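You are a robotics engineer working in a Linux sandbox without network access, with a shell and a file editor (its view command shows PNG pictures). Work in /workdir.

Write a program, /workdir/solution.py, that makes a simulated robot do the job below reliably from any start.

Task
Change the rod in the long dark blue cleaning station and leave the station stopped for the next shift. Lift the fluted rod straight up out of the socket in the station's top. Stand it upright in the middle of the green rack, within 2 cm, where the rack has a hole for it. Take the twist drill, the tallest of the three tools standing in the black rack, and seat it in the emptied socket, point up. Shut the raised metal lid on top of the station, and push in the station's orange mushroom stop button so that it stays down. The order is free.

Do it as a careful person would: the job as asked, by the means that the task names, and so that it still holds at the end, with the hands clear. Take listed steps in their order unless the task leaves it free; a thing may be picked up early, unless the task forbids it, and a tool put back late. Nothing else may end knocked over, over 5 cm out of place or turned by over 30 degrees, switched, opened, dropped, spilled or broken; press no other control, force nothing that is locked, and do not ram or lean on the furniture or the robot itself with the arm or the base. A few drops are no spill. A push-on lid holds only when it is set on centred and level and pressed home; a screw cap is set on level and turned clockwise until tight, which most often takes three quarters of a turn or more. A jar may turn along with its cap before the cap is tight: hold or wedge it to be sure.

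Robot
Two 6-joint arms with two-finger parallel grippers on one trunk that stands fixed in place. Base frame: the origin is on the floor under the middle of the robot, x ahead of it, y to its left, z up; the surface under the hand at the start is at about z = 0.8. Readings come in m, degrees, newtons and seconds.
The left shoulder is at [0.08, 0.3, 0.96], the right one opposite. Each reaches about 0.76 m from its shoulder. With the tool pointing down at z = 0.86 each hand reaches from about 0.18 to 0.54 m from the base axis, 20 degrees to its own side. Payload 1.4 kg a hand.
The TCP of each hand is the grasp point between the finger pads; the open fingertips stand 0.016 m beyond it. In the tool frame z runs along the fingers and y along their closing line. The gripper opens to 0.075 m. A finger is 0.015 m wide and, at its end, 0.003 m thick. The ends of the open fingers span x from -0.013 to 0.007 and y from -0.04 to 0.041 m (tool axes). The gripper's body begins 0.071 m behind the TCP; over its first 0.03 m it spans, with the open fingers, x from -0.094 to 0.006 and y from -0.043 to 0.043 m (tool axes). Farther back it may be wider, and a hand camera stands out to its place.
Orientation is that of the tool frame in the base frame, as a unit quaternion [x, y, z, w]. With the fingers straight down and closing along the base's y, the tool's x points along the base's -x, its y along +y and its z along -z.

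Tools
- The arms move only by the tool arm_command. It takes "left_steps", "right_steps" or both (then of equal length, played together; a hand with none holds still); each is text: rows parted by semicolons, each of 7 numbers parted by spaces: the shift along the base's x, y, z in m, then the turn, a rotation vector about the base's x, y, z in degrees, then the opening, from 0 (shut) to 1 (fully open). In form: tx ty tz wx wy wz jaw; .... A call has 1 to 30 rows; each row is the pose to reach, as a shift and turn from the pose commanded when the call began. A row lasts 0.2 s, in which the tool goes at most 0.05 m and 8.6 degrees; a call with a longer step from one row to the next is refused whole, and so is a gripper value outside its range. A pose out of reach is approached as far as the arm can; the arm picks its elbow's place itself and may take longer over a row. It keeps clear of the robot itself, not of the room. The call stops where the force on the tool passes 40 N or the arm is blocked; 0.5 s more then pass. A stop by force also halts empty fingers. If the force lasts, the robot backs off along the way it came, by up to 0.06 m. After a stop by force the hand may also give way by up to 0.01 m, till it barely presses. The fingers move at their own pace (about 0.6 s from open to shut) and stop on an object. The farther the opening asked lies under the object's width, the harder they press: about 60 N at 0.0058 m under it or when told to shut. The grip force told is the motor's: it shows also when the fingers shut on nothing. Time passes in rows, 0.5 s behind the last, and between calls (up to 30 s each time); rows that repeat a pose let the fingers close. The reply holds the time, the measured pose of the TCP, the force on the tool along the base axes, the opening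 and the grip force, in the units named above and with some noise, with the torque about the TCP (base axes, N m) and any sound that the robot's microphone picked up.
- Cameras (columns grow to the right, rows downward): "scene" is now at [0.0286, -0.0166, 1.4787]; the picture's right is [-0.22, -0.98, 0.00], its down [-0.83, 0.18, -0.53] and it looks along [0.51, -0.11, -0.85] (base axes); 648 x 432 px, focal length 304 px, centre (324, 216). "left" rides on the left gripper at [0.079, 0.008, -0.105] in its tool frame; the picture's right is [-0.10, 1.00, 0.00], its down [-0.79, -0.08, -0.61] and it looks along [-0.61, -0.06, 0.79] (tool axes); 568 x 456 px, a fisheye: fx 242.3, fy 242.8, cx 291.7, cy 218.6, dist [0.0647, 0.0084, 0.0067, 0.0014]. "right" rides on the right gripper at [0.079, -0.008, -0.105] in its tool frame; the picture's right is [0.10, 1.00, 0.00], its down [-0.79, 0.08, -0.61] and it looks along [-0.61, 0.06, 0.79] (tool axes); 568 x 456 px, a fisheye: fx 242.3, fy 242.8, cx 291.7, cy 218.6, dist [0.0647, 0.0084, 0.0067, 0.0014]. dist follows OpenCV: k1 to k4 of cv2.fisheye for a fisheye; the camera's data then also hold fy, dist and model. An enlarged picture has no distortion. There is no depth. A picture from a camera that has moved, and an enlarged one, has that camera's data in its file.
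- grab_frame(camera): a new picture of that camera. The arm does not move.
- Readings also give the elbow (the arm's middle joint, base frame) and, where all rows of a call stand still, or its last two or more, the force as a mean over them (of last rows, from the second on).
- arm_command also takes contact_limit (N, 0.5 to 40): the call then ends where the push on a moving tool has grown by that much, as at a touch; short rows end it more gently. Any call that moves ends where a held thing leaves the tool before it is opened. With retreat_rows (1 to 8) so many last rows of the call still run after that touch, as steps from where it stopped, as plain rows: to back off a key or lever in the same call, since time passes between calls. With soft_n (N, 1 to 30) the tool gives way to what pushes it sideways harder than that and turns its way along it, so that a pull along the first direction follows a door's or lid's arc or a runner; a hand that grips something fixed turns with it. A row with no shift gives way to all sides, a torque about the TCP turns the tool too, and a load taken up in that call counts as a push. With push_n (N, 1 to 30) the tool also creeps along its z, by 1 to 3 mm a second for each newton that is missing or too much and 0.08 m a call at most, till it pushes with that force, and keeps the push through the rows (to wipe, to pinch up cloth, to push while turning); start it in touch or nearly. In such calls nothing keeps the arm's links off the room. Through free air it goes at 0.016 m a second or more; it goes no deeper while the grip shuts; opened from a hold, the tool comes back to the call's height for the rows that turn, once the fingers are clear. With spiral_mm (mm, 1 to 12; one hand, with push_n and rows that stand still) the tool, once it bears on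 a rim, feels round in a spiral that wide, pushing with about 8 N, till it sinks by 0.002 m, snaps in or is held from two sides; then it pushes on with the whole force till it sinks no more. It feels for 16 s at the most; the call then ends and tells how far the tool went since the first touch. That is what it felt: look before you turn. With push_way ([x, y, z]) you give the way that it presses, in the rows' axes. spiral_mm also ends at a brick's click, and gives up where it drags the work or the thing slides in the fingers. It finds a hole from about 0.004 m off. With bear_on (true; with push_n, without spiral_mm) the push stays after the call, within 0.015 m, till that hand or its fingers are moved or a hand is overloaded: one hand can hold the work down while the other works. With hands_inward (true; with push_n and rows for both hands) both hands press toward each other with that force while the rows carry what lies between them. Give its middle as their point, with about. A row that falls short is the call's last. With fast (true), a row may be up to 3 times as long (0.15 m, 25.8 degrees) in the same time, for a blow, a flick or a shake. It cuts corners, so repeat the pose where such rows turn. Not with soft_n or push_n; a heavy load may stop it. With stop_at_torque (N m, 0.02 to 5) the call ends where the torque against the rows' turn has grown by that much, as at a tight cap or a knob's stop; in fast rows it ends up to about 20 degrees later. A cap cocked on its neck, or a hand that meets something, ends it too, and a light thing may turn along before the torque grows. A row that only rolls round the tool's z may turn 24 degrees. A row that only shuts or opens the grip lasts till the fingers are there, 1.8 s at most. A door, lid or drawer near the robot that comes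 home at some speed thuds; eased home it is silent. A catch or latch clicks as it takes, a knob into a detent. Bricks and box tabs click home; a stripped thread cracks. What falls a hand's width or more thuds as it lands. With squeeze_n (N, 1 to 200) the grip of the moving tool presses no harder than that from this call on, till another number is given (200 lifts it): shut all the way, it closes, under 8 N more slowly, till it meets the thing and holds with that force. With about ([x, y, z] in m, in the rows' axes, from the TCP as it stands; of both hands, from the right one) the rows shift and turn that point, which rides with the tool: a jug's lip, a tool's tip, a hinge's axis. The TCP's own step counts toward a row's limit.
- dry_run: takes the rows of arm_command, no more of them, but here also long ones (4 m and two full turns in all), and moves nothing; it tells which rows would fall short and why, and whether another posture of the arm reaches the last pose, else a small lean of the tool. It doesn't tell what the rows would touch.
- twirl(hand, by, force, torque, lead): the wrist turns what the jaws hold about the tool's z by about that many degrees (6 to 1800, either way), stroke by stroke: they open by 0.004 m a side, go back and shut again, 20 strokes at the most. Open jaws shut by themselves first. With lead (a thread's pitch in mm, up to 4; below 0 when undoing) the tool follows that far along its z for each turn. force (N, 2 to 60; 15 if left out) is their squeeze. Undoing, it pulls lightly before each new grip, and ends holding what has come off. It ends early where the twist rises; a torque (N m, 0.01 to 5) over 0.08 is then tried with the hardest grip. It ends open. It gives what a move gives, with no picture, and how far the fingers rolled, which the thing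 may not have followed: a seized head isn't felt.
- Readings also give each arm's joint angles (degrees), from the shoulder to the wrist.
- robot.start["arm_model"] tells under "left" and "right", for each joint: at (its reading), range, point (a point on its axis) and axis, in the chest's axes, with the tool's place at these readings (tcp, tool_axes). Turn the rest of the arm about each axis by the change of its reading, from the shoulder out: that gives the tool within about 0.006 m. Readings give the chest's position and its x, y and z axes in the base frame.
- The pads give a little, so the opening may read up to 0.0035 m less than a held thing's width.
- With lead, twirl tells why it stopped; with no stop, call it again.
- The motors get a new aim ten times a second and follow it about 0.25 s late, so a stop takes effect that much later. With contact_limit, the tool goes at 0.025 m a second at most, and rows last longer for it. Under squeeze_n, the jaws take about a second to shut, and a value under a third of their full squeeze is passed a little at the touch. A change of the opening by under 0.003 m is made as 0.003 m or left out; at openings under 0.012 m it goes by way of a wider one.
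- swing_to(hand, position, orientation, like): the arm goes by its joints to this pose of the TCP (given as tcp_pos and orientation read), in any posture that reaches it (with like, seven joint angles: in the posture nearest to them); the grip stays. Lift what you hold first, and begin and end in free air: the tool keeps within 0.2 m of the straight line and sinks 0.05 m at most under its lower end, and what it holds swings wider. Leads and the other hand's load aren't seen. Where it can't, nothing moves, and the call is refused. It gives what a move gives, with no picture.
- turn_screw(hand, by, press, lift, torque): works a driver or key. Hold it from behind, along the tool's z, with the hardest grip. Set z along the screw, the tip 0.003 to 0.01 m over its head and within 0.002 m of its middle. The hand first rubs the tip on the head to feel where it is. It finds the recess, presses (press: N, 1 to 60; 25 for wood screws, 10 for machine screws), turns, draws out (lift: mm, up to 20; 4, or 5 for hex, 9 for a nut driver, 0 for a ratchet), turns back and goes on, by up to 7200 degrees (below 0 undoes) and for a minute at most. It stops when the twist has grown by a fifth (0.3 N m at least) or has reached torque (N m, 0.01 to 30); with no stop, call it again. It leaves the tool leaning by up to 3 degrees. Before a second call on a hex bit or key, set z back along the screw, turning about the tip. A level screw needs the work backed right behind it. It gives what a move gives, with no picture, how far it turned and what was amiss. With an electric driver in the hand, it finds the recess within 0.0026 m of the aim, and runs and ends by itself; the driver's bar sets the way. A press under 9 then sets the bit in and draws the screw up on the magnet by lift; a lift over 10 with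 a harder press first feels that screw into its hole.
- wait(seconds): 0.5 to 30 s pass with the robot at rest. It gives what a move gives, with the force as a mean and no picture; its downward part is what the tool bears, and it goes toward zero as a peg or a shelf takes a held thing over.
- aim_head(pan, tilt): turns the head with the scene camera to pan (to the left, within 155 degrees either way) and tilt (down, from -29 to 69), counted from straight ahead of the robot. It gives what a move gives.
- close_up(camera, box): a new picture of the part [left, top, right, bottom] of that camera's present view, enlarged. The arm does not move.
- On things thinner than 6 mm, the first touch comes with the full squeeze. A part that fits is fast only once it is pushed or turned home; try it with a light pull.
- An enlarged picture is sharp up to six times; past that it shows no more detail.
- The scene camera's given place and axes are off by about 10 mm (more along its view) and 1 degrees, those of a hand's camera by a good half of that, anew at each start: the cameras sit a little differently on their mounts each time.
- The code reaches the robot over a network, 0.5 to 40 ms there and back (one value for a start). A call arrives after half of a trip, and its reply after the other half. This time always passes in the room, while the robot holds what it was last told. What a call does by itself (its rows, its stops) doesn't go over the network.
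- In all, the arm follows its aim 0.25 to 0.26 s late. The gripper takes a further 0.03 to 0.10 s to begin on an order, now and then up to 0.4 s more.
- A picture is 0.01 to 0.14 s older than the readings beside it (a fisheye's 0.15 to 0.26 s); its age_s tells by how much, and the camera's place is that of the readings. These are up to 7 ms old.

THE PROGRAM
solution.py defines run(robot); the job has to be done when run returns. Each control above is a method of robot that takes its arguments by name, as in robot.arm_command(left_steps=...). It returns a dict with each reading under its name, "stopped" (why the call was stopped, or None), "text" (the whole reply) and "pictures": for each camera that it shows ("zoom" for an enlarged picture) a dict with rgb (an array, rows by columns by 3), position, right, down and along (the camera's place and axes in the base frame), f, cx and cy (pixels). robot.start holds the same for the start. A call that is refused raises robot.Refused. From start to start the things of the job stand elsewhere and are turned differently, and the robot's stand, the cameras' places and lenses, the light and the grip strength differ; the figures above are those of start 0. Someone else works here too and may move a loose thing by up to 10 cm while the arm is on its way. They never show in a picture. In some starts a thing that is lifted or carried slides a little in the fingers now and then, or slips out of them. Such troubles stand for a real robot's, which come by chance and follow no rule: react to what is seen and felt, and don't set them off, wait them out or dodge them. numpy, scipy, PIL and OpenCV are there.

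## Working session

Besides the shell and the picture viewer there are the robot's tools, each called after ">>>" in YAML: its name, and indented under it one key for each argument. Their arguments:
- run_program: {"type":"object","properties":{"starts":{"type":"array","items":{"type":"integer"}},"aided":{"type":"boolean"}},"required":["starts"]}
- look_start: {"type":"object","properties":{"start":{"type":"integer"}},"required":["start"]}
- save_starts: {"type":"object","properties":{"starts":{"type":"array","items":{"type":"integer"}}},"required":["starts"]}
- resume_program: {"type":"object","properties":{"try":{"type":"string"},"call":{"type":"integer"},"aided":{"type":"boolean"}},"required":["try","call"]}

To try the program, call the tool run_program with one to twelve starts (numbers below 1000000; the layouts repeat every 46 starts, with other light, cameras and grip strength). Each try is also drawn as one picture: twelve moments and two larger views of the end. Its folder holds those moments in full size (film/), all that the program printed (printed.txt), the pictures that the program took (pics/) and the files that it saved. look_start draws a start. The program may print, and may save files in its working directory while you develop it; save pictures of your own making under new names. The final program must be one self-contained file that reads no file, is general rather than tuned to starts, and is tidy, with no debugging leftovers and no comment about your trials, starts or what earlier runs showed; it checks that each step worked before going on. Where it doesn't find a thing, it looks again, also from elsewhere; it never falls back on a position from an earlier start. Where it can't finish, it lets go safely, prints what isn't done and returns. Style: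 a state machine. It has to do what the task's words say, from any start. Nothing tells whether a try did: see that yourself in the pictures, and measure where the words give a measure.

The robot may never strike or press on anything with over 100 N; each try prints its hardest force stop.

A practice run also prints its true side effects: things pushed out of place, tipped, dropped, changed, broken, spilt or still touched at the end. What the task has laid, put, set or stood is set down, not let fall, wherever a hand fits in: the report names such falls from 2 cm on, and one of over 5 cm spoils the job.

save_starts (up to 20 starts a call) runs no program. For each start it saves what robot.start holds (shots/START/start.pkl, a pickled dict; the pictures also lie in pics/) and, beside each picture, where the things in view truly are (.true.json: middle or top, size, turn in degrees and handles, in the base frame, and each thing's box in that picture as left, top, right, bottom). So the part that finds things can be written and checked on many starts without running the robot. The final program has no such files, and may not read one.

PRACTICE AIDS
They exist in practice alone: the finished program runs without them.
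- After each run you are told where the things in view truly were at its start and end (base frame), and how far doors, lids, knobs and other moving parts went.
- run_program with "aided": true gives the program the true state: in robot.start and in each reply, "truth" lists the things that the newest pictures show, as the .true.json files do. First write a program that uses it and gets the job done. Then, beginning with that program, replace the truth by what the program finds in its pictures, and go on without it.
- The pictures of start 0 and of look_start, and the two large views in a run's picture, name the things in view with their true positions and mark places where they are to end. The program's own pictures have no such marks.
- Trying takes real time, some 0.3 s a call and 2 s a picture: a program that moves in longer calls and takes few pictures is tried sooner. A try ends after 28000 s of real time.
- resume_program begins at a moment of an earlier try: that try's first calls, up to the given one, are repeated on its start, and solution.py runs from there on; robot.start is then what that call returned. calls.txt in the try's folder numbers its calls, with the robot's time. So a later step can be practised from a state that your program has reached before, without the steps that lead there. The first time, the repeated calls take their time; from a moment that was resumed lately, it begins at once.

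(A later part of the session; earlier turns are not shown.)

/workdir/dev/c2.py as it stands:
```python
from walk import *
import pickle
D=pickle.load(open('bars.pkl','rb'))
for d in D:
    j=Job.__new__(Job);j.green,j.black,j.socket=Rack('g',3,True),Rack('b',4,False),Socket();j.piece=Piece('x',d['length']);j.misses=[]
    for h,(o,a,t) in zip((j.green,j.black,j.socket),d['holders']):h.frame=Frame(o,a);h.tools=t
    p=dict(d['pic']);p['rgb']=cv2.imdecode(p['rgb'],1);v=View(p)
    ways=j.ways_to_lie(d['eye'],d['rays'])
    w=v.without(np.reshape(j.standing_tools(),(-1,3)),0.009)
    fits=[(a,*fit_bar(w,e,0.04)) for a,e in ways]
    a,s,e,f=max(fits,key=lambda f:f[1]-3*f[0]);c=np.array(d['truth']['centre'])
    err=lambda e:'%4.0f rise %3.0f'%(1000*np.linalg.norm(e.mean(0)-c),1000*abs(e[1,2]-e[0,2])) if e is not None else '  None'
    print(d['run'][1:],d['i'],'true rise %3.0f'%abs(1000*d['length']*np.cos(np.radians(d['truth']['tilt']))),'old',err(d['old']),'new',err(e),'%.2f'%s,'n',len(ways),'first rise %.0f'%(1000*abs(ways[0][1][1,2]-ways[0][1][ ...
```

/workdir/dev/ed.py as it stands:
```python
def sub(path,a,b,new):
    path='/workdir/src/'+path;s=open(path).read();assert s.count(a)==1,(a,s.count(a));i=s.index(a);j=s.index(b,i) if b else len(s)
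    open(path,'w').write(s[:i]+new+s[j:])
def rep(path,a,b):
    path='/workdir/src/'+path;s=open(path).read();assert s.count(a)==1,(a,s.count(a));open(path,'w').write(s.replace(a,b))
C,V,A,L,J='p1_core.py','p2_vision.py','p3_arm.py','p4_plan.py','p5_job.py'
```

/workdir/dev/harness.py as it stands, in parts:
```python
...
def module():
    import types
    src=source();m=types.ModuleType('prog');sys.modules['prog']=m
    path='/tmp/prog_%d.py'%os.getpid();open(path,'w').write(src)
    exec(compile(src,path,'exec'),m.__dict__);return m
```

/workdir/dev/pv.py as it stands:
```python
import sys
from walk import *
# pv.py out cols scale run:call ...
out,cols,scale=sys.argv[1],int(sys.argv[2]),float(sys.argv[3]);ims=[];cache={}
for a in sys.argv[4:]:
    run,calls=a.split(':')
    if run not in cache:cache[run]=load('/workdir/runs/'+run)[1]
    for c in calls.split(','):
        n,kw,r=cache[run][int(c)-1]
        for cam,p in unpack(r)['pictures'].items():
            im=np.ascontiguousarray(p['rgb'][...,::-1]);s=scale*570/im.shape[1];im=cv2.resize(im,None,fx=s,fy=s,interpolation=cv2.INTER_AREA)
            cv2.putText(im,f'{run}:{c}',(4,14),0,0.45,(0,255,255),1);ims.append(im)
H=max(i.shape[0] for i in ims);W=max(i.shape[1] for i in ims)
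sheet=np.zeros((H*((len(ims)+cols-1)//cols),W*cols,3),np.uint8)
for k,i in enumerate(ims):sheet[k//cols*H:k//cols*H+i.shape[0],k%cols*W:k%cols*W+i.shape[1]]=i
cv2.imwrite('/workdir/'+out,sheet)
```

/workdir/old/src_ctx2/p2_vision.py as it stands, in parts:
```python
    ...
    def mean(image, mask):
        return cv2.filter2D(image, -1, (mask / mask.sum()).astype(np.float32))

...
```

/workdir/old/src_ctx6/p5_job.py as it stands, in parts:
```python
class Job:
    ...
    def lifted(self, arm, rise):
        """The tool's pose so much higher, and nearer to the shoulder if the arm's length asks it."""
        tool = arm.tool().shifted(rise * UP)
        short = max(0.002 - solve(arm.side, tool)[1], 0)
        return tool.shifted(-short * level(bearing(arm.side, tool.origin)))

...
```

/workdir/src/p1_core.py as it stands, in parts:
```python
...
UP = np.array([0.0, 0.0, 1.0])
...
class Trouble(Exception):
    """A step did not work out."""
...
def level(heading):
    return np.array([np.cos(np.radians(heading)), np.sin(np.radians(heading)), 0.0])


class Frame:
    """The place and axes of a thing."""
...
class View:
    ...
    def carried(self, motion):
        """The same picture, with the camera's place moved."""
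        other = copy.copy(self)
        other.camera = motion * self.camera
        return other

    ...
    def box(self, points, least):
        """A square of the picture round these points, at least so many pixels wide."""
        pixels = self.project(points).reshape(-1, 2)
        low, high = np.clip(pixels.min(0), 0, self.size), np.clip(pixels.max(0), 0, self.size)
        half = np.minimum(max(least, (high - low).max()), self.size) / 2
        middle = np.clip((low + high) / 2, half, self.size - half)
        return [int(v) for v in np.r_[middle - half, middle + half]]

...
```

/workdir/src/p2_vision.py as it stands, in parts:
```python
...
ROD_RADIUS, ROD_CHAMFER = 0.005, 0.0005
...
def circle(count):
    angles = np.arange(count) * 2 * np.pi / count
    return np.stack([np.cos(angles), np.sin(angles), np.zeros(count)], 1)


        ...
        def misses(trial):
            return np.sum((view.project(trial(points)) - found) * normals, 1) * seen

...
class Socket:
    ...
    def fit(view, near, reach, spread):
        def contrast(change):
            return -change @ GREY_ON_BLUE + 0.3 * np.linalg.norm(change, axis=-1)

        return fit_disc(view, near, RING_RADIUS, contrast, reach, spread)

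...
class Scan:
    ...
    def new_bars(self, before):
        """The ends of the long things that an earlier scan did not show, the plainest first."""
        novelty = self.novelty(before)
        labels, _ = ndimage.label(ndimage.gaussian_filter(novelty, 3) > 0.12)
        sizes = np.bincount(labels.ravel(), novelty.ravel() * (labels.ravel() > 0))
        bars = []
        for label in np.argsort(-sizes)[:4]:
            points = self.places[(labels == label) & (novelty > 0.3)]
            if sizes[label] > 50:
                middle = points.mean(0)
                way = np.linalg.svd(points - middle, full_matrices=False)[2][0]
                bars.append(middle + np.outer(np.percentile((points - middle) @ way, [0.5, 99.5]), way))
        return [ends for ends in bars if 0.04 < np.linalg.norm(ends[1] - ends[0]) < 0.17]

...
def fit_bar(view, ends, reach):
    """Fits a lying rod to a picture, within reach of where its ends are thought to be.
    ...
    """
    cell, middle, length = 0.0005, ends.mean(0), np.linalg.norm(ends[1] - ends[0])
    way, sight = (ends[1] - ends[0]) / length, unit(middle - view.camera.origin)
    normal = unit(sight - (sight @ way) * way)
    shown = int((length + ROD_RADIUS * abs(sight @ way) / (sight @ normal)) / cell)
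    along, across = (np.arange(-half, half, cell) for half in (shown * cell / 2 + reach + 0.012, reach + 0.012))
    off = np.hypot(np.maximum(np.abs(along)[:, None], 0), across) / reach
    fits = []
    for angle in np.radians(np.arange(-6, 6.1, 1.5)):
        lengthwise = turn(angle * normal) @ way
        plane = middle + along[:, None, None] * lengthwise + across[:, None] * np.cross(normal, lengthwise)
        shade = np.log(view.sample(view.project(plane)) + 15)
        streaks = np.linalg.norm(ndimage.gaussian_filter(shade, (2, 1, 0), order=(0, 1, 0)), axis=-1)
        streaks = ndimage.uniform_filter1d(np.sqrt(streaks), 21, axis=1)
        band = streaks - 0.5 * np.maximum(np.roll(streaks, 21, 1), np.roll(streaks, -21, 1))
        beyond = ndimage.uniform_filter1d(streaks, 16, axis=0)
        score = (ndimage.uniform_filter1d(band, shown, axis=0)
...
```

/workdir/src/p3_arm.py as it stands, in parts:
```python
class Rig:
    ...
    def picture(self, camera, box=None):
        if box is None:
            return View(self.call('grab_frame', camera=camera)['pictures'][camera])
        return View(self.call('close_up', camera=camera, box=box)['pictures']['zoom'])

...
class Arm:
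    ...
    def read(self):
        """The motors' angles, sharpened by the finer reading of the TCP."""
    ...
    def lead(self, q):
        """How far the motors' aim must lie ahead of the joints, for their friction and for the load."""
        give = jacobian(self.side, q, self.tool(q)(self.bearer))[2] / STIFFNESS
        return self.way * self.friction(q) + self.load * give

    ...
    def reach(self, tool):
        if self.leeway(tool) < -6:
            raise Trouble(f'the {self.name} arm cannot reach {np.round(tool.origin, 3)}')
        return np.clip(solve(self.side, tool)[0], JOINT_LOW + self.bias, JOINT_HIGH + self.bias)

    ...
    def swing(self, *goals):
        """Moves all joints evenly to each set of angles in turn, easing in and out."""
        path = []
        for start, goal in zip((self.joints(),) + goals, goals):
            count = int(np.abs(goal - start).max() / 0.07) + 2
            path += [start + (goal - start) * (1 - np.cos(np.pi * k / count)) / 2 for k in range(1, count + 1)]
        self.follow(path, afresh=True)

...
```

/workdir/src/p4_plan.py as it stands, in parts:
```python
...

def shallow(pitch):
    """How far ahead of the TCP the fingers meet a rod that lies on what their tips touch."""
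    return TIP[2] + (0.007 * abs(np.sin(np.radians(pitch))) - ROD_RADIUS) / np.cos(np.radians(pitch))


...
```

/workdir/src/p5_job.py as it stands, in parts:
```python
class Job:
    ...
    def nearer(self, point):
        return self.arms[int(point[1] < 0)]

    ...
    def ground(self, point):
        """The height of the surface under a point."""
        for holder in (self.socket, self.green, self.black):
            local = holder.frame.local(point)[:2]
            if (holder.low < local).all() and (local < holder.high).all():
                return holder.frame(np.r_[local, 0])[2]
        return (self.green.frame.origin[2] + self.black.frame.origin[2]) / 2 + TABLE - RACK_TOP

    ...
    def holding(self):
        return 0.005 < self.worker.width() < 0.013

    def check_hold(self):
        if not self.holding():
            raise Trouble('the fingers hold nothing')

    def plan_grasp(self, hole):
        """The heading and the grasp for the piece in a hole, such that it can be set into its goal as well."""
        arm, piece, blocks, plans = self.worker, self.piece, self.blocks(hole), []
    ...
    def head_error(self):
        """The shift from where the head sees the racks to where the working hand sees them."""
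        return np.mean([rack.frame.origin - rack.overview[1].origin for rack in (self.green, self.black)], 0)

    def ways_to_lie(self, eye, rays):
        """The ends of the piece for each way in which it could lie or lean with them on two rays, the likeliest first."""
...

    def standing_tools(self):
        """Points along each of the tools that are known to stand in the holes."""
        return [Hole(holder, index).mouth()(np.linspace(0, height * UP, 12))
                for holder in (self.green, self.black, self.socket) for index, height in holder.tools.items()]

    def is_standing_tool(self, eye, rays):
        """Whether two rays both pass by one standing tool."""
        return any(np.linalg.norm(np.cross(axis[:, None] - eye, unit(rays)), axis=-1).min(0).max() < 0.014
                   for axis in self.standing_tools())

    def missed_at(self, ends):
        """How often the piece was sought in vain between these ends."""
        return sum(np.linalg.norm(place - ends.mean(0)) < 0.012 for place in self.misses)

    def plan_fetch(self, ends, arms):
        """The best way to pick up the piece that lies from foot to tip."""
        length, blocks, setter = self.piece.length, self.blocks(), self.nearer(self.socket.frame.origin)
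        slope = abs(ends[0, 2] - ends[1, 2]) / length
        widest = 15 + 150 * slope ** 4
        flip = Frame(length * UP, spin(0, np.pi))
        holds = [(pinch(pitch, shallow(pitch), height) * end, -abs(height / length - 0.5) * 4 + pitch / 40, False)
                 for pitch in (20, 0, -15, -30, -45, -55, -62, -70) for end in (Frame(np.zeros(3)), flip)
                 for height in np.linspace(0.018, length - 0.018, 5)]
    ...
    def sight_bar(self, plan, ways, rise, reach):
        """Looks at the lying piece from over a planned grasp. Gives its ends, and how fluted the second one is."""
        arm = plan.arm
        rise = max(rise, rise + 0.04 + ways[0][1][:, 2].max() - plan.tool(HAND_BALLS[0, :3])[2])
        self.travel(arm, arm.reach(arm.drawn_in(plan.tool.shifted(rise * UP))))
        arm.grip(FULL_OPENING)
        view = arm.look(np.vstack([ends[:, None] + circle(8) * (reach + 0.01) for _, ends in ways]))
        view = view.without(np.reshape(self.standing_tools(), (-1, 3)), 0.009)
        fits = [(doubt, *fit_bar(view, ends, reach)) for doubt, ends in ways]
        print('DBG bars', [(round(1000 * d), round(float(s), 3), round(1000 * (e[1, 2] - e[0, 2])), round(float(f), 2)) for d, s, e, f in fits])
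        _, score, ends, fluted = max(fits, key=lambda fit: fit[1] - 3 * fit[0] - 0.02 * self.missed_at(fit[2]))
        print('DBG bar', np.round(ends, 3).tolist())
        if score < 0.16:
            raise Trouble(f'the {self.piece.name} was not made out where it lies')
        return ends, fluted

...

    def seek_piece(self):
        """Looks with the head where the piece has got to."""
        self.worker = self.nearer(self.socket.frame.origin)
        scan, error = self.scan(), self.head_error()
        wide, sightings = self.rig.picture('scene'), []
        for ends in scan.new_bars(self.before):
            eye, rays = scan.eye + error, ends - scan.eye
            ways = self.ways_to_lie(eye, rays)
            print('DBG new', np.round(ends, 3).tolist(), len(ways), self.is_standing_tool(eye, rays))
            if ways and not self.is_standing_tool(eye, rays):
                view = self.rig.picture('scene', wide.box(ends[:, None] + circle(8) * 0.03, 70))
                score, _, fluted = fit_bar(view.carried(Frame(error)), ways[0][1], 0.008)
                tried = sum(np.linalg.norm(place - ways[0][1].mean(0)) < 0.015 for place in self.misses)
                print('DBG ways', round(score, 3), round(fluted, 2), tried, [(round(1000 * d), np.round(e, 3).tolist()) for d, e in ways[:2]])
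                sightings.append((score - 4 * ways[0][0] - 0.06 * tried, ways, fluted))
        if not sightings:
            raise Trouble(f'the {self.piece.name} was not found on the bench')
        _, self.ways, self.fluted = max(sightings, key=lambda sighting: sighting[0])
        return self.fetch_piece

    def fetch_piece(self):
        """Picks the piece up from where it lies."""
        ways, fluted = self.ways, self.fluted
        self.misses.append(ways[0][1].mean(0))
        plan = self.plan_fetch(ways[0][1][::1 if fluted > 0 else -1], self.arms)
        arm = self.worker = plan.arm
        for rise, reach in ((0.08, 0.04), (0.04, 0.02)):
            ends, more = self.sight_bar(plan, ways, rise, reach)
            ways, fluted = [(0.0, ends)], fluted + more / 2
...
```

```bash
cd /workdir/dev; python3 - <<'E'
from ed import *
rep(V,"if 0.04 < np.linalg.norm(ends[1] - ends[0]) < 0.17]","if 0.025 < np.linalg.norm(ends[1] - ends[0]) < 0.17]")
rep(V,"    for angle in np.radians(np.arange(-6, 6.1, 1.5)):","    for angle in np.radians(np.arange(-6, 6.1, 1.5) if reach < 0.03 else np.arange(-12, 12.1, 1.5)):")
rep(J,'''    def standing_tools(self):''','''    def hiding_places(self, eye):
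        """The ends of the piece if it lay along one of those sides of the racks that face away from an eye."""
        for rack, heading in itertools.product((self.green, self.black), range(0, 360, 90)):
            out = rack.frame.axes @ level(heading)
            if out @ (rack.frame.origin - eye) > 0.05:
                middle = rack.frame.origin + out * (abs(level(heading)[:2] @ rack.high) + 0.01)
                middle[2] = self.ground(middle) + ROD_RADIUS
                yield middle + np.outer([-0.5, 0.5], np.cross(UP, out)) * self.piece.length

    def standing_tools(self):''')
sub(J,'''    def seek_piece(self):''','''    def fetch_piece''','''    def seek_piece(self):
        """Looks with the head where the piece has got to. What the head cannot see is left to a hand's camera."""
        self.worker = self.nearer(self.socket.frame.origin)
        scan, error = self.scan(), self.head_error()
        wide, eye = self.rig.picture('scene'), scan.eye + error
        leads = [(-0.15 * self.missed_at(ends), [(0.0, ends)], 0.0) for ends in self.hiding_places(eye)]
        for ends in scan.new_bars(self.before):
            ways = self.ways_to_lie(eye, ends - scan.eye)
            print('DBG new', np.round(ends, 3).tolist(), len(ways), self.is_standing_tool(eye, ends - scan.eye))
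            if ways and not self.is_standing_tool(eye, ends - scan.eye):
                doubt, likeliest = ways[0]
                view = self.rig.picture('scene', wide.box(ends[:, None] + circle(8) * 0.03, 70))
                score, _, fluted = fit_bar(view.carried(Frame(error)), likeliest, 0.008)
                print('DBG ways', round(score, 3), round(fluted, 2), self.missed_at(likeliest), [(round(1000 * d), np.round(e, 3).tolist()) for d, e in ways[:2]])
                leads.append((score - 4 * doubt - 0.05 * self.missed_at(likeliest), ways, fluted))
        score, self.ways, self.fluted = max(leads, key=lambda lead: lead[0])
        if score < -0.12:
            raise Trouble(f'the {self.piece.name} was not found on the bench')
        return self.fetch_piece

''')
rep(J,'''        if not self.holding():
            arm.swing(arm.reach(arm.lifted(0.02)))
''','''        if not self.holding():
            if not self.missed_at(ends):
                self.misses.append(ends.mean(0))
            arm.swing(arm.reach(arm.lifted(0.02)))
''')
E
python3 c2.py 2>&1 | awk '{print $1,$2,$7,$9,"|",$11,$13,$14}' | awk '$3!=$6' | head -20; grep -n "misses" ../src/p5_job.py
```

```text
29_start1 306 63 0 | 85 0 0.12
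29_start1 340 11 0 | 25 38 0.37
29_start3 276 14 0 | 15 0 0.29
29_start4 242 21 94 | 12 100 0.19
29_start4 343 213 92 | 217 99 0.11
32_start12 660 3 0 | 4 1 0.30
32_start25 250 13 88 | 45 86 0.27
32_start4 131 None 802 | 0 n 5
32_start4 148 None 813 | 25 n 5
32_start4 165 None 801 | 2 n 5
32_start4 182 None 801 | 3 n 5
32_start4 199 None 801 | 2 n 6
33_start37 577 None 189 | 71 n 6
37_start217 183 88 63 | 4 4 0.30
37_start217 214 87 63 | 3 4 0.31
37_start217 245 88 63 | 4 4 0.31
37_start217 276 87 63 | 4 4 0.30
37_start217 307 88 63 | 3 4 0.30
12:        self.before, self.ways, self.fluted, self.misses = None, [], 0.0, []
385:        return sum(np.linalg.norm(place - ends.mean(0)) < 0.012 for place in self.misses)
666:        self.misses.append(ways[0][1].mean(0))
687:                self.misses.append(ends.mean(0))
691:        self.misses.clear()
```

```bash
cd /workdir/dev; python3 - <<'E'
from ed import *
rep(V,"np.arange(-6, 6.1, 1.5) if reach < 0.03 else np.arange(-12, 12.1, 1.5)","np.arange(-6, 6.1, 1.5)")
sub(J,'''    def missed_at(self, ends):''','''    def plan_fetch''','')
rep(L,'''def shallow(pitch):''','''def repeats(ends, earlier):
    """How many of the earlier rods lay at the same place as this one."""
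    return sum(np.linalg.norm((other - ends).mean(0)) < 0.012 for other in earlier)


def shallow(pitch):''')
rep(J,"self.before, self.ways, self.fluted, self.misses = None, [], 0.0, []","self.before, self.ways, self.fluted = None, [], 0.0\n        self.sought, self.missed = [], []")
rep(J,"0.02 * self.missed_at(fit[2])","0.02 * repeats(fit[2], self.missed)")
rep(J,"-0.15 * self.missed_at(ends)","-0.1 * repeats(ends, self.sought)")
rep(J,"round(fluted, 2), self.missed_at(likeliest)","round(fluted, 2), repeats(likeliest, self.sought)")
rep(J,"0.05 * self.missed_at(likeliest)","0.04 * repeats(likeliest, self.sought)")
rep(J,"        self.misses.append(ways[0][1].mean(0))\n","        self.sought.append(ways[0][1])\n")
rep(J,'''            if not self.missed_at(ends):
                self.misses.append(ends.mean(0))
''','''            self.missed.append(ends)
''')
rep(J,"        self.misses.clear()\n","        self.sought, self.missed = [], []\n")
rep(J,"        if score < -0.12:","        if score < -0.15:")
E
sed -n '/def after_trouble/,/^def run/p' ../src/p5_job.py | head -5; python3 -c "
from harness import *
module()"
```

```text
    def after_trouble(self, state):
        """The state to go on with: the same once more, a way round the trouble, or the next part of the job."""
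        self.failures[state.__name__] += 1
        if self.held and not self.holding():
            self.held, self.worker.load = None, 0.0
```

>>> run_program:
  starts: [213,217,220,222,223]
  aided: true

```text
start 213: the program ran to its end; ended at 314 s after 203 calls; force stops 0; side effects: none; picture: runs/038_start213/film.png
truly, at the start (base frame, m): fluted ball-nose rod middle [0.792, 0.311, 0.906], turned 0.0 degrees; finished rod rack middle [0.285, 0.329, 0.817], turned 85.0 degrees; carbide drill middle [0.336, 0.131, 0.852], turned 141.0 degrees; station rod socket top [0.792, 0.311, 0.856], turned 0.0 degrees; demagnetiser lid middle [0.814, 0.26, 0.946], turned to 105.0 degrees (shut 0.0, open 105.0); station emergency stop middle [0.746, -0.087, 0.899], slid to 0.0 (shut 0.0, open 0.006); short end mill middle [0.326, 0.364, 0.844], turned 85.0 degrees; short end mill middle [0.298, 0.169, 0.844], turned 47.0 degrees; short end mill middle [0.374, 0.131, 0.844], turned -125.0 degrees; incoming rod rack middle [0.336, 0.15, 0.817], turned 0.0 degrees; green rod tray middle [0.421, 0.47, 0.808], turned 0.0 degrees; carbide rod blank middle [0.585, -0.108, 0.809], turned -90.0 degrees; thick end mill middle [0.421, 0.598, 0.81], turned -90.0 degrees; grey rod tray middle [0.585, -0.07, 0.808], turned 0.0 degrees; red rod tray middle [0.421, 0.61, 0.808], turned 0.0 degrees; tube cap middle [0.55, -0.615, 0.901], turned 0.0 degrees
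truly, at the end (base frame, m): fluted ball-nose rod middle [0.285, 0.329, 0.858], turned -46.0 degrees; finished rod rack middle [0.285, 0.329, 0.817], turned 85.0 degrees; carbide drill middle [0.792, 0.311, 0.901], turned -116.0 degrees; station rod socket top [0.792, 0.311, 0.856], turned 0.0 degrees; demagnetiser lid middle [0.814, 0.177, 0.874], turned to -0.0 degrees (shut 0.0, open 105.0); station emergency stop middle [0.746, -0.087, 0.893], slid to 0.006 (shut 0.0, open 0.006); short end mill middle [0.326, 0.364, 0.844], turned 85.0 degrees
truly, parts that move: demagnetiser lid turns from 0 (shut) to 105 (open) degrees: 105 at the start, -0 to 105 on the way, -0 at the end; station emergency stop slides from 0 (shut) to 6 (open) mm: 0 at the start, 0 to 6 on the way, 6 at the end; gauge lifting lever slides from 0 (shut) to 22 (open) mm: -0 at the start, -0 to -0 on the way, -0 at the end; station power selector turns from 0 (shut) to 60 (open) degrees: 60 at the start, 60 to 60 on the way, 60 at the end; blow button slides from 0 (shut) to 4 (open) mm: -0 at the start, -0 to -0 on the way, -0 at the end; stop button slides from 0 (shut) to 4 (open) mm: -0 at the start, -0 to -0 on the way, -0 at the end; demag button slides from 0 (shut) to 4 (open) mm: -0 at the start, -0 to -0 on the way, -0 at the end; reset button slides from 0 (shut) to 4 (open) mm: -0 at the start, -0 to -0 on the way, -0 at the end

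start 217: the program ran to its end; ended at 292 s after 202 calls; force stops 1, the hardest at 40 N; side effects: none; picture: runs/038_start217/film.png
truly, at the start (base frame, m): fluted ball-nose rod middle [0.742, 0.311, 0.906], turned 0.0 degrees; finished rod rack middle [0.342, 0.294, 0.817], turned -50.0 degrees; carbide drill middle [0.45, 0.085, 0.852], turned 141.0 degrees; station rod socket top [0.742, 0.311, 0.856], turned 0.0 degrees; demagnetiser lid middle [0.764, 0.26, 0.946], turned to 105.0 degrees (shut 0.0, open 105.0); station emergency stop middle [0.696, -0.087, 0.899], slid to 0.0 (shut 0.0, open 0.006); short end mill middle [0.337, 0.24, 0.844], turned -50.0 degrees; short end mill middle [0.412, 0.123, 0.844], turned 47.0 degrees; green rod tray middle [0.535, 0.424, 0.808], turned 0.0 degrees; incoming rod rack middle [0.45, 0.104, 0.817], turned 0.0 degrees; short end mill middle [0.488, 0.085, 0.844], turned -125.0 degrees; carbide rod blank middle [0.535, -0.108, 0.809], turned -90.0 degrees; grey rod tray middle [0.535, -0.07, 0.808], turned 0.0 degrees; thick end mill middle [0.535, 0.552, 0.81], turned -90.0 degrees; red rod tray middle [0.535, 0.564, 0.808], turned 0.0 degrees; tube cap middle [0.5, -0.615, 0.901], turned 0.0 degrees
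truly, at the end (base frame, m): fluted ball-nose rod middle [0.342, 0.294, 0.858], turned -38.0 degrees; finished rod rack middle [0.342, 0.294, 0.817], turned -50.0 degrees; carbide drill middle [0.742, 0.311, 0.901], turned 103.0 degrees; station rod socket top [0.742, 0.311, 0.856], turned 0.0 degrees; demagnetiser lid middle [0.764, 0.177, 0.874], turned to -0.0 degrees (shut 0.0, open 105.0); station emergency stop middle [0.696, -0.087, 0.893], slid to 0.006 (shut 0.0, open 0.006)
truly, parts that move: demagnetiser lid turns from 0 (shut) to 105 (open) degrees: 105 at the start, -0 to 105 on the way, -0 at the end; station emergency stop slides from 0 (shut) to 6 (open) mm: 0 at the start, 0 to 6 on the way, 6 at the end; gauge lifting lever slides from 0 (shut) to 22 (open) mm: -0 at the start, -0 to -0 on the way, -0 at the end; blow button slides from 0 (shut) to 4 (open) mm: -0 at the start, -0 to -0 on the way, -0 at the end; stop button slides from 0 (shut) to 4 (open) mm: -0 at the start, -0 to -0 on the way, -0 at the end; demag button slides from 0 (shut) to 4 (open) mm: -0 at the start, -0 to -0 on the way, -0 at the end; reset button slides from 0 (shut) to 4 (open) mm: -0 at the start, -0 to -0 on the way, -0 at the end; station power selector turns from 0 (shut) to 60 (open) degrees: 60 at the start, 60 to 60 on the way, 60 at the end

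start 220: the program ran to its end; ended at 321 s after 225 calls; force stops 0; side effects: none; picture: runs/038_start220/film.png
truly, at the start (base frame, m): fluted ball-nose rod middle [0.742, 0.061, 0.906], turned 0.0 degrees; finished rod rack middle [0.338, 0.073, 0.817], turned -173.0 degrees; carbide drill middle [0.316, -0.119, 0.852], turned 141.0 degrees; station rod socket top [0.742, 0.061, 0.856], turned 0.0 degrees; demagnetiser lid middle [0.764, 0.01, 0.946], turned to 105.0 degrees (shut 0.0, open 105.0); station emergency stop middle [0.696, -0.337, 0.899], slid to 0.0 (shut 0.0, open 0.006); thick end mill middle [0.401, 0.348, 0.81], turned -90.0 degrees; red rod tray middle [0.401, 0.36, 0.808], turned 0.0 degrees; green rod tray middle [0.401, 0.22, 0.808], turned 0.0 degrees; grey rod tray middle [0.535, -0.32, 0.808], turned 0.0 degrees; carbide rod blank middle [0.535, -0.358, 0.809], turned -90.0 degrees; short end mill middle [0.354, -0.119, 0.844], turned -125.0 degrees; short end mill middle [0.296, 0.106, 0.844], turned -173.0 degrees; incoming rod rack middle [0.316, -0.1, 0.817], turned 0.0 degrees; short end mill middle [0.278, -0.081, 0.844], turned 47.0 degrees
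truly, at the end (base frame, m): fluted ball-nose rod middle [0.338, 0.073, 0.858], turned 6.0 degrees; finished rod rack middle [0.338, 0.073, 0.817], turned -173.0 degrees; carbide drill middle [0.743, 0.061, 0.901], turned -167.0 degrees; station rod socket top [0.742, 0.061, 0.856], turned 0.0 degrees; demagnetiser lid middle [0.764, -0.073, 0.874], turned to -0.0 degrees (shut 0.0, open 105.0); station emergency stop middle [0.696, -0.337, 0.893], slid to 0.006 (shut 0.0, open 0.006)
truly, parts that move: demagnetiser lid turns from 0 (shut) to 105 (open) degrees: 105 at the start, -0 to 105 on the way, -0 at the end; station emergency stop slides from 0 (shut) to 6 (open) mm: 0 at the start, 0 to 6 on the way, 6 at the end; station power selector turns from 0 (shut) to 60 (open) degrees: 60 at the start, 60 to 60 on the way, 60 at the end; gauge lifting lever slides from 0 (shut) to 22 (open) mm: -0 at the start, -0 to -0 on the way, -0 at the end; blow button slides from 0 (shut) to 4 (open) mm: -0 at the start, -0 to -0 on the way, -0 at the end; stop button slides from 0 (shut) to 4 (open) mm: -0 at the start, -0 to -0 on the way, -0 at the end; demag button slides from 0 (shut) to 4 (open) mm: -0 at the start, -0 to -0 on the way, -0 at the end; reset button slides from 0 (shut) to 4 (open) mm: -0 at the start, -0 to -0 on the way, -0 at the end

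start 222: the program ran to its end; ended at 302 s after 218 calls; force stops 0; side effects: none; picture: runs/038_start222/film.png
truly, at the start (base frame, m): fluted ball-nose rod middle [0.742, 0.061, 0.906], turned 0.0 degrees; finished rod rack middle [0.328, 0.173, 0.817], turned 35.0 degrees; carbide drill middle [0.418, -0.119, 0.852], turned 141.0 degrees; station rod socket top [0.742, 0.061, 0.856], turned 0.0 degrees; demagnetiser lid middle [0.764, 0.01, 0.946], turned to 105.0 degrees (shut 0.0, open 105.0); station emergency stop middle [0.696, -0.337, 0.899], slid to 0.0 (shut 0.0, open 0.006); thick end mill middle [0.503, 0.348, 0.81], turned -90.0 degrees; short end mill middle [0.381, 0.164, 0.844], turned 35.0 degrees; red rod tray middle [0.503, 0.36, 0.808], turned 0.0 degrees; green rod tray middle [0.503, 0.22, 0.808], turned 0.0 degrees; grey rod tray middle [0.535, -0.32, 0.808], turned 0.0 degrees; carbide rod blank middle [0.535, -0.358, 0.809], turned -90.0 degrees; short end mill middle [0.456, -0.119, 0.844], turned -125.0 degrees; incoming rod rack middle [0.418, -0.1, 0.817], turned 0.0 degrees; short end mill middle [0.38, -0.081, 0.844], turned 47.0 degrees
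truly, at the end (base frame, m): fluted ball-nose rod middle [0.327, 0.173, 0.858], turned 34.0 degrees; finished rod rack middle [0.328, 0.173, 0.817], turned 35.0 degrees; carbide drill middle [0.742, 0.06, 0.901], turned -166.0 degrees; station rod socket top [0.742, 0.061, 0.856], turned 0.0 degrees; demagnetiser lid middle [0.764, -0.073, 0.874], turned to -0.0 degrees (shut 0.0, open 105.0); station emergency stop middle [0.696, -0.337, 0.893], slid to 0.006 (shut 0.0, open 0.006)
truly, parts that move: demagnetiser lid turns from 0 (shut) to 105 (open) degrees: 105 at the start, -0 to 105 on the way, -0 at the end; station emergency stop slides from 0 (shut) to 6 (open) mm: 0 at the start, 0 to 6 on the way, 6 at the end; station power selector turns from 0 (shut) to 60 (open) degrees: 60 at the start, 60 to 60 on the way, 60 at the end; gauge lifting lever slides from 0 (shut) to 22 (open) mm: -0 at the start, -0 to -0 on the way, -0 at the end; blow button slides from 0 (shut) to 4 (open) mm: -0 at the start, -0 to -0 on the way, -0 at the end; stop button slides from 0 (shut) to 4 (open) mm: -0 at the start, -0 to -0 on the way, -0 at the end; demag button slides from 0 (shut) to 4 (open) mm: -0 at the start, -0 to -0 on the way, -0 at the end; reset button slides from 0 (shut) to 4 (open) mm: -0 at the start, -0 to -0 on the way, -0 at the end

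start 223: the program ran to its end; ended at 747 s after 521 calls; force stops 0; side effects: none; picture: runs/038_start223/film.png
truly, at the start (base frame, m): fluted ball-nose rod middle [0.742, 0.061, 0.906], turned 0.0 degrees; finished rod rack middle [0.35, 0.214, 0.817], turned 32.0 degrees; carbide drill middle [0.45, -0.074, 0.852], turned 141.0 degrees; station rod socket top [0.742, 0.061, 0.856], turned 0.0 degrees; demagnetiser lid middle [0.764, 0.01, 0.946], turned to 105.0 degrees (shut 0.0, open 105.0); station emergency stop middle [0.696, -0.337, 0.899], slid to 0.0 (shut 0.0, open 0.006); short end mill middle [0.402, 0.202, 0.844], turned 32.0 degrees; grey rod tray middle [0.535, -0.32, 0.808], turned 0.0 degrees; green rod tray middle [0.535, 0.265, 0.808], turned 0.0 degrees; carbide rod blank middle [0.535, -0.358, 0.809], turned -90.0 degrees; thick end mill middle [0.535, 0.393, 0.81], turned -90.0 degrees; red rod tray middle [0.535, 0.405, 0.808], turned 0.0 degrees; short end mill middle [0.488, -0.074, 0.844], turned -125.0 degrees; incoming rod rack middle [0.45, -0.055, 0.817], turned 0.0 degrees; short end mill middle [0.412, -0.036, 0.844], turned 47.0 degrees
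truly, at the end (base frame, m): fluted ball-nose rod middle [0.342, 0.217, 0.858], turned 53.0 degrees; finished rod rack middle [0.342, 0.216, 0.817], turned 38.0 degrees; carbide drill middle [0.743, 0.061, 0.901], turned -141.0 degrees; station rod socket top [0.742, 0.061, 0.856], turned 0.0 degrees; demagnetiser lid middle [0.764, -0.073, 0.874], turned to -0.0 degrees (shut 0.0, open 105.0); station emergency stop middle [0.696, -0.337, 0.893], slid to 0.006 (shut 0.0, open 0.006)
truly, parts that move: demagnetiser lid turns from 0 (shut) to 105 (open) degrees: 105 at the start, -0 to 105 on the way, -0 at the end; station emergency stop slides from 0 (shut) to 6 (open) mm: 0 at the start, 0 to 6 on the way, 6 at the end; station power selector turns from 0 (shut) to 60 (open) degrees: 60 at the start, 60 to 60 on the way, 60 at the end; gauge lifting lever slides from 0 (shut) to 22 (open) mm: -0 at the start, -0 to -0 on the way, -0 at the end; blow button slides from 0 (shut) to 4 (open) mm: -0 at the start, -0 to -0 on the way, -0 at the end; stop button slides from 0 (shut) to 4 (open) mm: -0 at the start, -0 to -0 on the way, -0 at the end; demag button slides from 0 (shut) to 4 (open) mm: -0 at the start, -0 to -0 on the way, -0 at the end; reset button slides from 0 (shut) to 4 (open) mm: -0 at the start, -0 to -0 on the way, -0 at the end
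fetch_piece: the rod was not made out where it lies
fetch_piece: the rod was not made out where it lies
fetch_piece: the rod was not made out where it lies
fetch_piece: the left arm was stopped: stopped in row 3 (left hand): the held thing left the tool; the commanded pose is now the measured one
set_piece: the socket is out of reach with this grasp
set_piece: the socket is out of reach with this grasp
```

```bash
cd /workdir/dev; grep -E "DBG (state|stands|new|ways|fetch|bars|pinch|pushed|lay|put|held)|^[0-9]+ [a-z_]+:" ../runs/038_start223/dbg.txt | awk '$1>=105' | sed 's/np.float64//g' | cut -c1-150 | head -90
```

```text
121 DBG pushed [ -0.7   1.1 -27.1]
125 DBG state find_piece
129 DBG stands [0.5315 0.991 ] [(-5.0), (5.0)]
130 DBG stands [0.1333 0.1429] [(-5.2), (3.8)]
131 DBG stands [0.1429 0.181 ] [(-4.7), (5.3)]
132 DBG stands [0.18 0.27] [(-4.9), (5.0)]
133 DBG stands [0.1091 0.1545] [(-4.8), (4.6)]
134 DBG stands [0.1748 0.2039] [(-4.3), (5.5)]
135 DBG stands [0.1402 0.1589] [(-5.0), (4.2)]
136 DBG stands [0.19 0.14] [(-5.1), (4.1)]
136 DBG state seek_piece
148 DBG new [[0.354, 0.212, 0.8], [0.393, 0.246, 0.8]] 6 False
149 DBG ways 0.221 2.35 0 [(6, [[0.327, 0.182, 0.897], [0.391, 0.232, 0.839]]), (9, [[0.343, 0.193, 0.863], [0.408, 0.244, 0.806]])]
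149 DBG state fetch_piece
149 DBG fetch 9.6 left False [0.363 0.21  0.88 ] [48.  0. -0.] [-0.97  0.    0.26] 0.036 [ -4.  33.  91.  71.  14. -41.]
153 DBG bars [(6, 0.154, -58, 0.93), (9, 0.132, -56, 0.47), (12, 0.186, 98, 1.01), (15, 0.1, 0, 2.02), (18, 0.145, -52, 1.15), (19, 0.158, -62, 0.63)]
153 DBG fetch 8.7 left False [0.351 0.222 0.891] [47.  0. 30.] [-0.94  0.   -0.34] 0.036 [  9.  -9. 162. -25.  57.  46.]
157 DBG bars [(0, 0.037, 95, 0.08)]
157 fetch_piece: the rod was not made out where it lies
157 DBG state seek_piece
168 DBG new [[0.354, 0.212, 0.8], [0.393, 0.246, 0.8]] 6 False
169 DBG ways 0.221 2.43 1 [(7, [[0.327, 0.182, 0.897], [0.391, 0.232, 0.839]]), (9, [[0.343, 0.193, 0.863], [0.407, 0.244, 0.807]])]
169 DBG state fetch_piece
169 DBG fetch 9.6 left False [0.363 0.21  0.88 ] [48.  0. -0.] [-0.97  0.    0.26] 0.036 [ -4.  33.  91.  71.  14. -41.]
173 DBG bars [(7, 0.154, -58, 0.45), (9, 0.134, -56, 0.24), (12, 0.21, 98, 1.05), (15, 0.102, 0, 1.98), (18, 0.148, -52, 1.38), (19, 0.157, -62, 0.31)
173 DBG fetch 8.7 left False [0.35  0.221 0.891] [47.  0. 30.] [-0.94  0.   -0.34] 0.036 [  9. -10. 163. -26.  57.  44.]
177 DBG bars [(0, 0.038, 95, 0.28)]
177 fetch_piece: the rod was not made out where it lies
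177 DBG state seek_piece
188 DBG new [[0.354, 0.211, 0.8], [0.393, 0.247, 0.8]] 6 False
189 DBG ways 0.219 2.27 2 [(7, [[0.327, 0.181, 0.897], [0.391, 0.232, 0.839]]), (9, [[0.343, 0.192, 0.863], [0.407, 0.244, 0.807]])]
189 DBG state fetch_piece
189 DBG fetch 9.6 left False [0.362 0.21  0.88 ] [48.  0. -0.] [-0.97  0.    0.26] 0.036 [ -4.  33.  91.  71.  14. -41.]
193 DBG bars [(7, 0.158, -57, 1.12), (9, 0.135, -56, 0.65), (12, 0.074, 99, 3.71), (15, 0.1, 0, 1.97), (17, 0.148, -52, 1.72), (19, 0.162, -61, 0.87)]
193 fetch_piece: the rod was not made out where it lies
193 DBG state seek_piece
204 DBG new [[0.354, 0.212, 0.8], [0.393, 0.246, 0.8]] 6 False
205 DBG ways 0.221 2.45 3 [(7, [[0.327, 0.182, 0.897], [0.391, 0.232, 0.839]]), (9, [[0.343, 0.193, 0.863], [0.407, 0.244, 0.807]])]
205 DBG state fetch_piece
205 DBG fetch 9.6 left False [0.363 0.21  0.88 ] [48.  0. -0.] [-0.97  0.    0.26] 0.036 [ -4.  33.  91.  71.  14. -41.]
209 DBG bars [(7, 0.154, -58, 0.43), (9, 0.134, -56, 0.42), (12, 0.221, 98, 0.69), (15, 0.098, 0, 2.11), (18, 0.145, -52, 2.05), (19, 0.157, -62, 0.37
209 DBG fetch 8.4 left False [0.36  0.213 0.904] [-23.   0.  63.] [ 0.47 -0.   -0.88] 0.036 [ -6.  30.  90.  74.  10. -37.]
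212 DBG bars [(0, 0.18, 98, 1.49)]
212 DBG fetch 8.7 left False [0.35  0.225 0.891] [47.  0. 30.] [-0.94  0.   -0.34] 0.036 [ 11.  -9. 161. -23.  59.  46.]
219 DBG pinch 0.0093 [ -5.5  -3.8 -11.4]
221 DBG state lay_piece
221 DBG lay 26.6 [[0.298, 0.062, 0.805], [0.28, -0.036, 0.805]] [-61.  52.  73.  71. -12.  37.]
230 DBG state seek_piece
242 DBG new [[0.293, 0.079, 0.8], [0.277, -0.016, 0.8]] 6 False
243 DBG ways 0.316 0.58 0 [(4, [[0.307, 0.076, 0.805], [0.291, -0.023, 0.805]]), (6, [[0.307, 0.074, 0.805], [0.283, -0.02, 0.829]])]
243 DBG state fetch_piece
243 DBG fetch 17.2 left True [0.295 0.012 0.817] [54.  0. 39.] [-0.91  0.   -0.42] 0.042 [-64.  52.  75.  70. -18.  45.]
248 DBG bars [(4, 0.363, 0, 1.86), (6, 0.355, 23, 2.0), (7, 0.258, -45, 0.47), (9, 0.356, 12, 1.9), (9, 0.31, -35, 1.08), (10, 0.349, 33, 1.98)]
248 DBG fetch 18.3 left True [0.292 0.015 0.817] [54.  0. 39.] [-0.91  0.   -0.42] 0.036 [-61.  56.  69.  76. -15.  35.]
251 DBG bars [(0, 0.382, 0, 1.65)]
251 DBG fetch 18.5 left True [0.292 0.016 0.817] [54.  0. 39.] [-0.91  0.   -0.42] 0.036 [-61.  56.  69.  75. -15.  35.]
259 DBG pinch 0.009 [-1.1 -0.1 -2.7]
260 fetch_piece: the left arm was stopped: stopped in row 3 (left hand): the held thing left the tool; the commanded pose is now the measured one
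262 DBG state seek_piece
275 DBG new [[0.272, -0.011, 0.8], [0.292, 0.085, 0.8]] 6 False
276 DBG ways 0.331 -1.4 0 [(4, [[0.286, -0.017, 0.805], [0.306, 0.081, 0.805]]), (6, [[0.278, -0.015, 0.829], [0.305, 0.079, 0.805]])]
276 DBG state fetch_piece
276 DBG fetch 19.0 left True [0.293 0.017 0.817] [54.  0. 39.] [-0.91  0.   -0.42] 0.036 [-62.  55.  71.  74. -16.  37.]
281 DBG bars [(4, 0.364, 0, -1.28), (6, 0.354, -23, -1.44), (7, 0.269, 46, -0.72), (9, 0.356, -12, -1.49), (10, 0.329, 35, -1.11), (10, 0.224, 54, -0.
281 DBG fetch 19.0 left True [0.288 0.021 0.817] [54.  0. 39.] [-0.91  0.   -0.42] 0.036 [-62.  53.  74.  73. -16.  37.]
284 DBG bars [(0, 0.378, 0, -1.57)]
284 DBG fetch 19.0 left True [0.286 0.02  0.817] [54.  0. 39.] [-0.91  0.   -0.42] 0.036 [-62.  53.  74.  73. -16.  36.]
292 DBG pinch 0.009 [-0.   1.3 -2.7]
294 DBG state set_piece
298 DBG put 9.8 -32
308 DBG put 10.3 -30
337 DBG pushed [  2.   -1.4 -27.3]
341 DBG state find_piece
345 DBG stands [0.6549 0.885 ] [(-5.4), (4.7)]
345 DBG state next_part
345 DBG state choose_drill
361 DBG state take_piece
370 DBG held 0.0087 [61.9  0.  23.2] [-0.938 -0.017 -0.347]
375 DBG state set_piece
376 DBG put 0.7 0
387 DBG put -15.4 0
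387 set_piece: the socket is out of reach with this grasp
387 DBG state set_piece
391 DBG put -17.5 0
401 DBG put -15.8 0
401 set_piece: the socket is out of reach with this grasp
401 DBG state put_back
405 DBG put 9.7 -42
446 DBG pushed [ -1.5  -1.5 -27.9]
450 DBG state find_piece
```

```bash
cd /workdir/dev; cat > c5.py <<'E'
import glob,re,numpy as np
R=[]
for d in sorted(glob.glob('/workdir/runs/0[23]*')):
    if int(d.split('/')[-1][:3])<24:continue
    try:L=open(d+'/dbg.txt').read().splitlines()
    except:continue
    prev=''
    for k,l in enumerate(L):
        if 'DBG state' in l:st=l.split()[-1];first=True;before=prev
        if 'DBG stands' in l:
            v=[float(x) for x in re.findall(r'-?\d+\.?\d*',l.replace('np.float64','').split('stands')[1])]
            nxt=next((x.split()[-1] for x in L[k:] if 'DBG state' in x),'')
            last='DBG state' in L[k+1] if k+1<len(L) else False
            R.append((d.split('/')[-1],l.split()[0],sorted(v[:2]),abs(v[2]-v[3]) if len(v)>3 else 0,last and nxt!='seek_piece',first));first=False
pos=sorted([r for r in R if r[4]],key=lambda r:r[2][0]);neg=sorted([r for r in R if not r[4]],key=lambda r:-sum(r[2]))
print(len(pos),len(neg))
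for r in pos[:14]:print('pos',r[0],r[1],np.round(r[2],2),round(r[3],1))
print('pos lowest max',np.round(sorted(r[2][1] for r in pos)[:8],2),'widths',np.round(np.percentile([r[3] for r in pos],[0,2,50,98,100]),1))
for r in neg[:16]:print('neg',r[0],r[1],np.round(r[2],2),round(r[3],1),r[5])
E
python3 c5.py; python3 pv.py pics/m.png 4 0.7 038_start223:129,130,345
```

```text
213 513
pos 026_start17 200 [0.26 0.26] 10.9
pos 029_start4 588 [0.26 0.26] 10.9
pos 029_start4 684 [0.26 0.26] 11.1
pos 029_start4 835 [0.26 0.27] 11.2
pos 029_start4 174 [0.26 0.26] 11.1
pos 029_start4 609 [0.27 0.28] 11.1
pos 029_start4 130 [0.27 0.33] 11.1
pos 029_start4 761 [0.28 0.31] 11.2
pos 029_start4 152 [0.28 0.3 ] 11.2
pos 029_start4 542 [0.29 0.32] 11.1
pos 029_start4 468 [0.3  0.32] 11.1
pos 029_start4 106 [0.3  0.33] 11.1
pos 029_start4 861 [0.3  0.33] 11.2
pos 026_start17 174 [0.31 0.35] 11.2
pos lowest max [0.26 0.26 0.26 0.26 0.27 0.28 0.3  0.31] widths [ 9.2  9.6  9.9 11.2 11.3]
neg 038_start223 129 [0.53 0.99] 10.0 True
neg 029_start4 104 [0.21 0.99] 15.3 True
neg 029_start4 224 [0.17 0.99] 22.1 False
neg 029_start4 222 [0.18 0.9 ] 16.0 False
neg 025_start11 146 [0.18 0.87] 12.2 False
neg 033_start37 341 [0.48 0.53] 9.6 True
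neg 029_start4 632 [0.45 0.47] 11.3 False
neg 029_start4 707 [0.43 0.47] 11.4 False
neg 026_start17 168 [0.44 0.46] 11.4 True
neg 032_start12 609 [0.12 0.78] 8.3 False
neg 029_start4 857 [0.43 0.45] 11.4 False
neg 029_start4 780 [0.43 0.44] 11.6 True
neg 029_start4 562 [0.42 0.44] 11.6 True
neg 027_start23 144 [0.38 0.46] 4.6 True
neg 029_start4 487 [0.41 0.43] 11.6 True
neg 029_start4 659 [0.41 0.42] 11.4 False
```

View /workdir/pics/m.png

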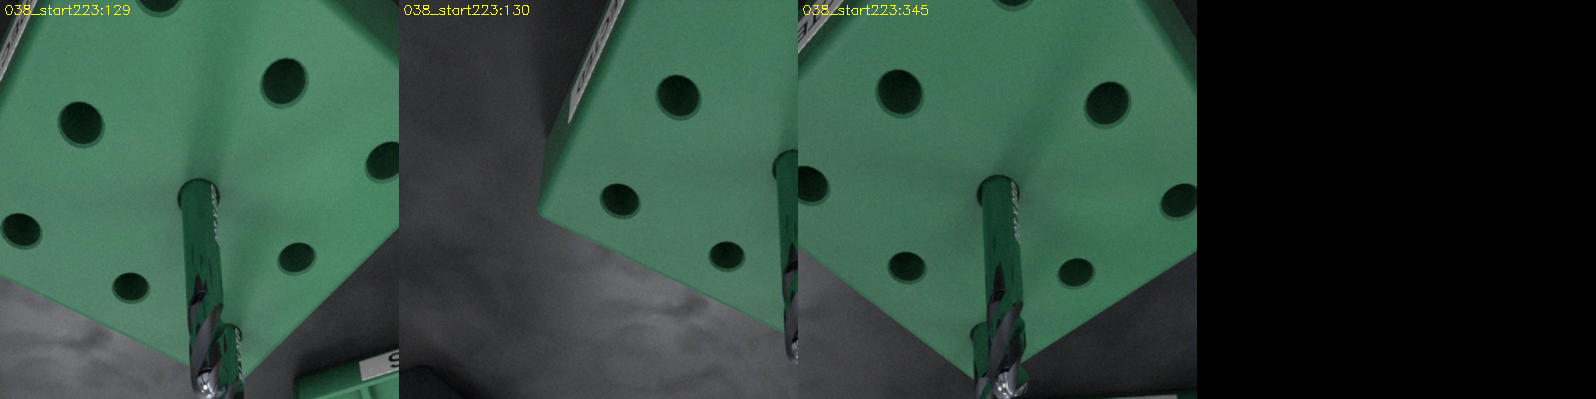

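```bash
cd /workdir/dev; sed -i 's/<24:continue/<30:continue/; s/pos\[:14\]/pos[:8]/; s/neg\[:16\]/neg[:6]/' c5.py; python3 c5.py; python3 pv.py pics/m.png 4 0.6 033_start37:341; awk '$1>=372 && $1<=401' ../runs/038_start223/dbg.txt | grep -E "slid|put"| sed 's/np.float64//g'; awk '$1>=405' ../runs/038_start223/dbg.txt | grep -E "state|plan|put|slid" | sed 's/np.float64//g' | cut -c1-120
```

```text
140 335
pos 037_start220 188 [0.55 0.84] 10.1
pos 037_start223 125 [0.56 0.96] 9.9
pos 037_start221 214 [0.65 0.69] 9.8
pos 038_start223 345 [0.65 0.88] 10.1
pos 033_start37 288 [0.66 0.68] 9.7
pos 033_start41 129 [0.67 0.93] 9.6
pos 032_start12 557 [0.68 0.84] 9.8
pos 031_start36 124 [0.73 0.97] 10.0
pos lowest max [0.68 0.69 0.84 0.84 0.85 0.87 0.87 0.88] widths [ 9.2  9.6  9.9 10.1 11. ]
neg 038_start223 129 [0.53 0.99] 10.0 True
neg 033_start37 341 [0.48 0.53] 9.6 True
neg 032_start12 609 [0.12 0.78] 8.3 False
neg 032_start12 604 [0.35 0.39] 9.8 True
neg 033_start37 583 [0.14 0.57] 10.3 True
neg 033_start37 225 [0.24 0.47] 9.7 True
376 DBG put 0.7 0
383 DBG slid [((2.53), [4.7, 0.5, -14.0])]
386 DBG slid [((2.64), [3.7, -0.2, -1.5]), ((1.05), [-10.3, 0.7, -8.6])]
387 DBG put -15.4 0
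391 DBG put -17.5 0
397 DBG slid [((2.68), [-4.2, 0.1, 1.2])]
400 DBG slid [((2.66), [4.4, 0.0, -1.9])]
401 DBG put -15.8 0
401 DBG state put_back
405 DBG put 9.7 -42
411 DBG slid [((2.46), [-4.7, -0.9, 0.8])]
414 DBG slid [((2.52), [0.7, -0.2, -0.9])]
417 DBG slid [((2.88), [-0.7, 0.2, 0.7])]
427 DBG slid [((2.67), [0.3, -0.2, -0.3])]
435 DBG slid [((2.83), [-0.1, -0.3, 0.1])]
450 DBG state find_piece
454 DBG state take_piece
455 DBG plan [-5.9 -4.8 -1.6 -0.4  1.7  1.4  2.9  1.4  1.2  1.1 -5.  -5.4] -25
468 DBG state set_piece
472 DBG put -1.6 0
478 DBG slid [((2.99), [-0.3, -0.2, -0.7])]
482 DBG slid [((2.09), [3.5, -0.3, -1.9])]
485 DBG slid [((2.81), [-3.3, 0.2, 2.1])]
497 DBG slid [((2.8), [-0.0, 0.1, -0.5]), ((1.02), [0.7, -0.0, -6.5])]
514 DBG state find_piece
518 DBG state next_part
518 DBG state finish
```

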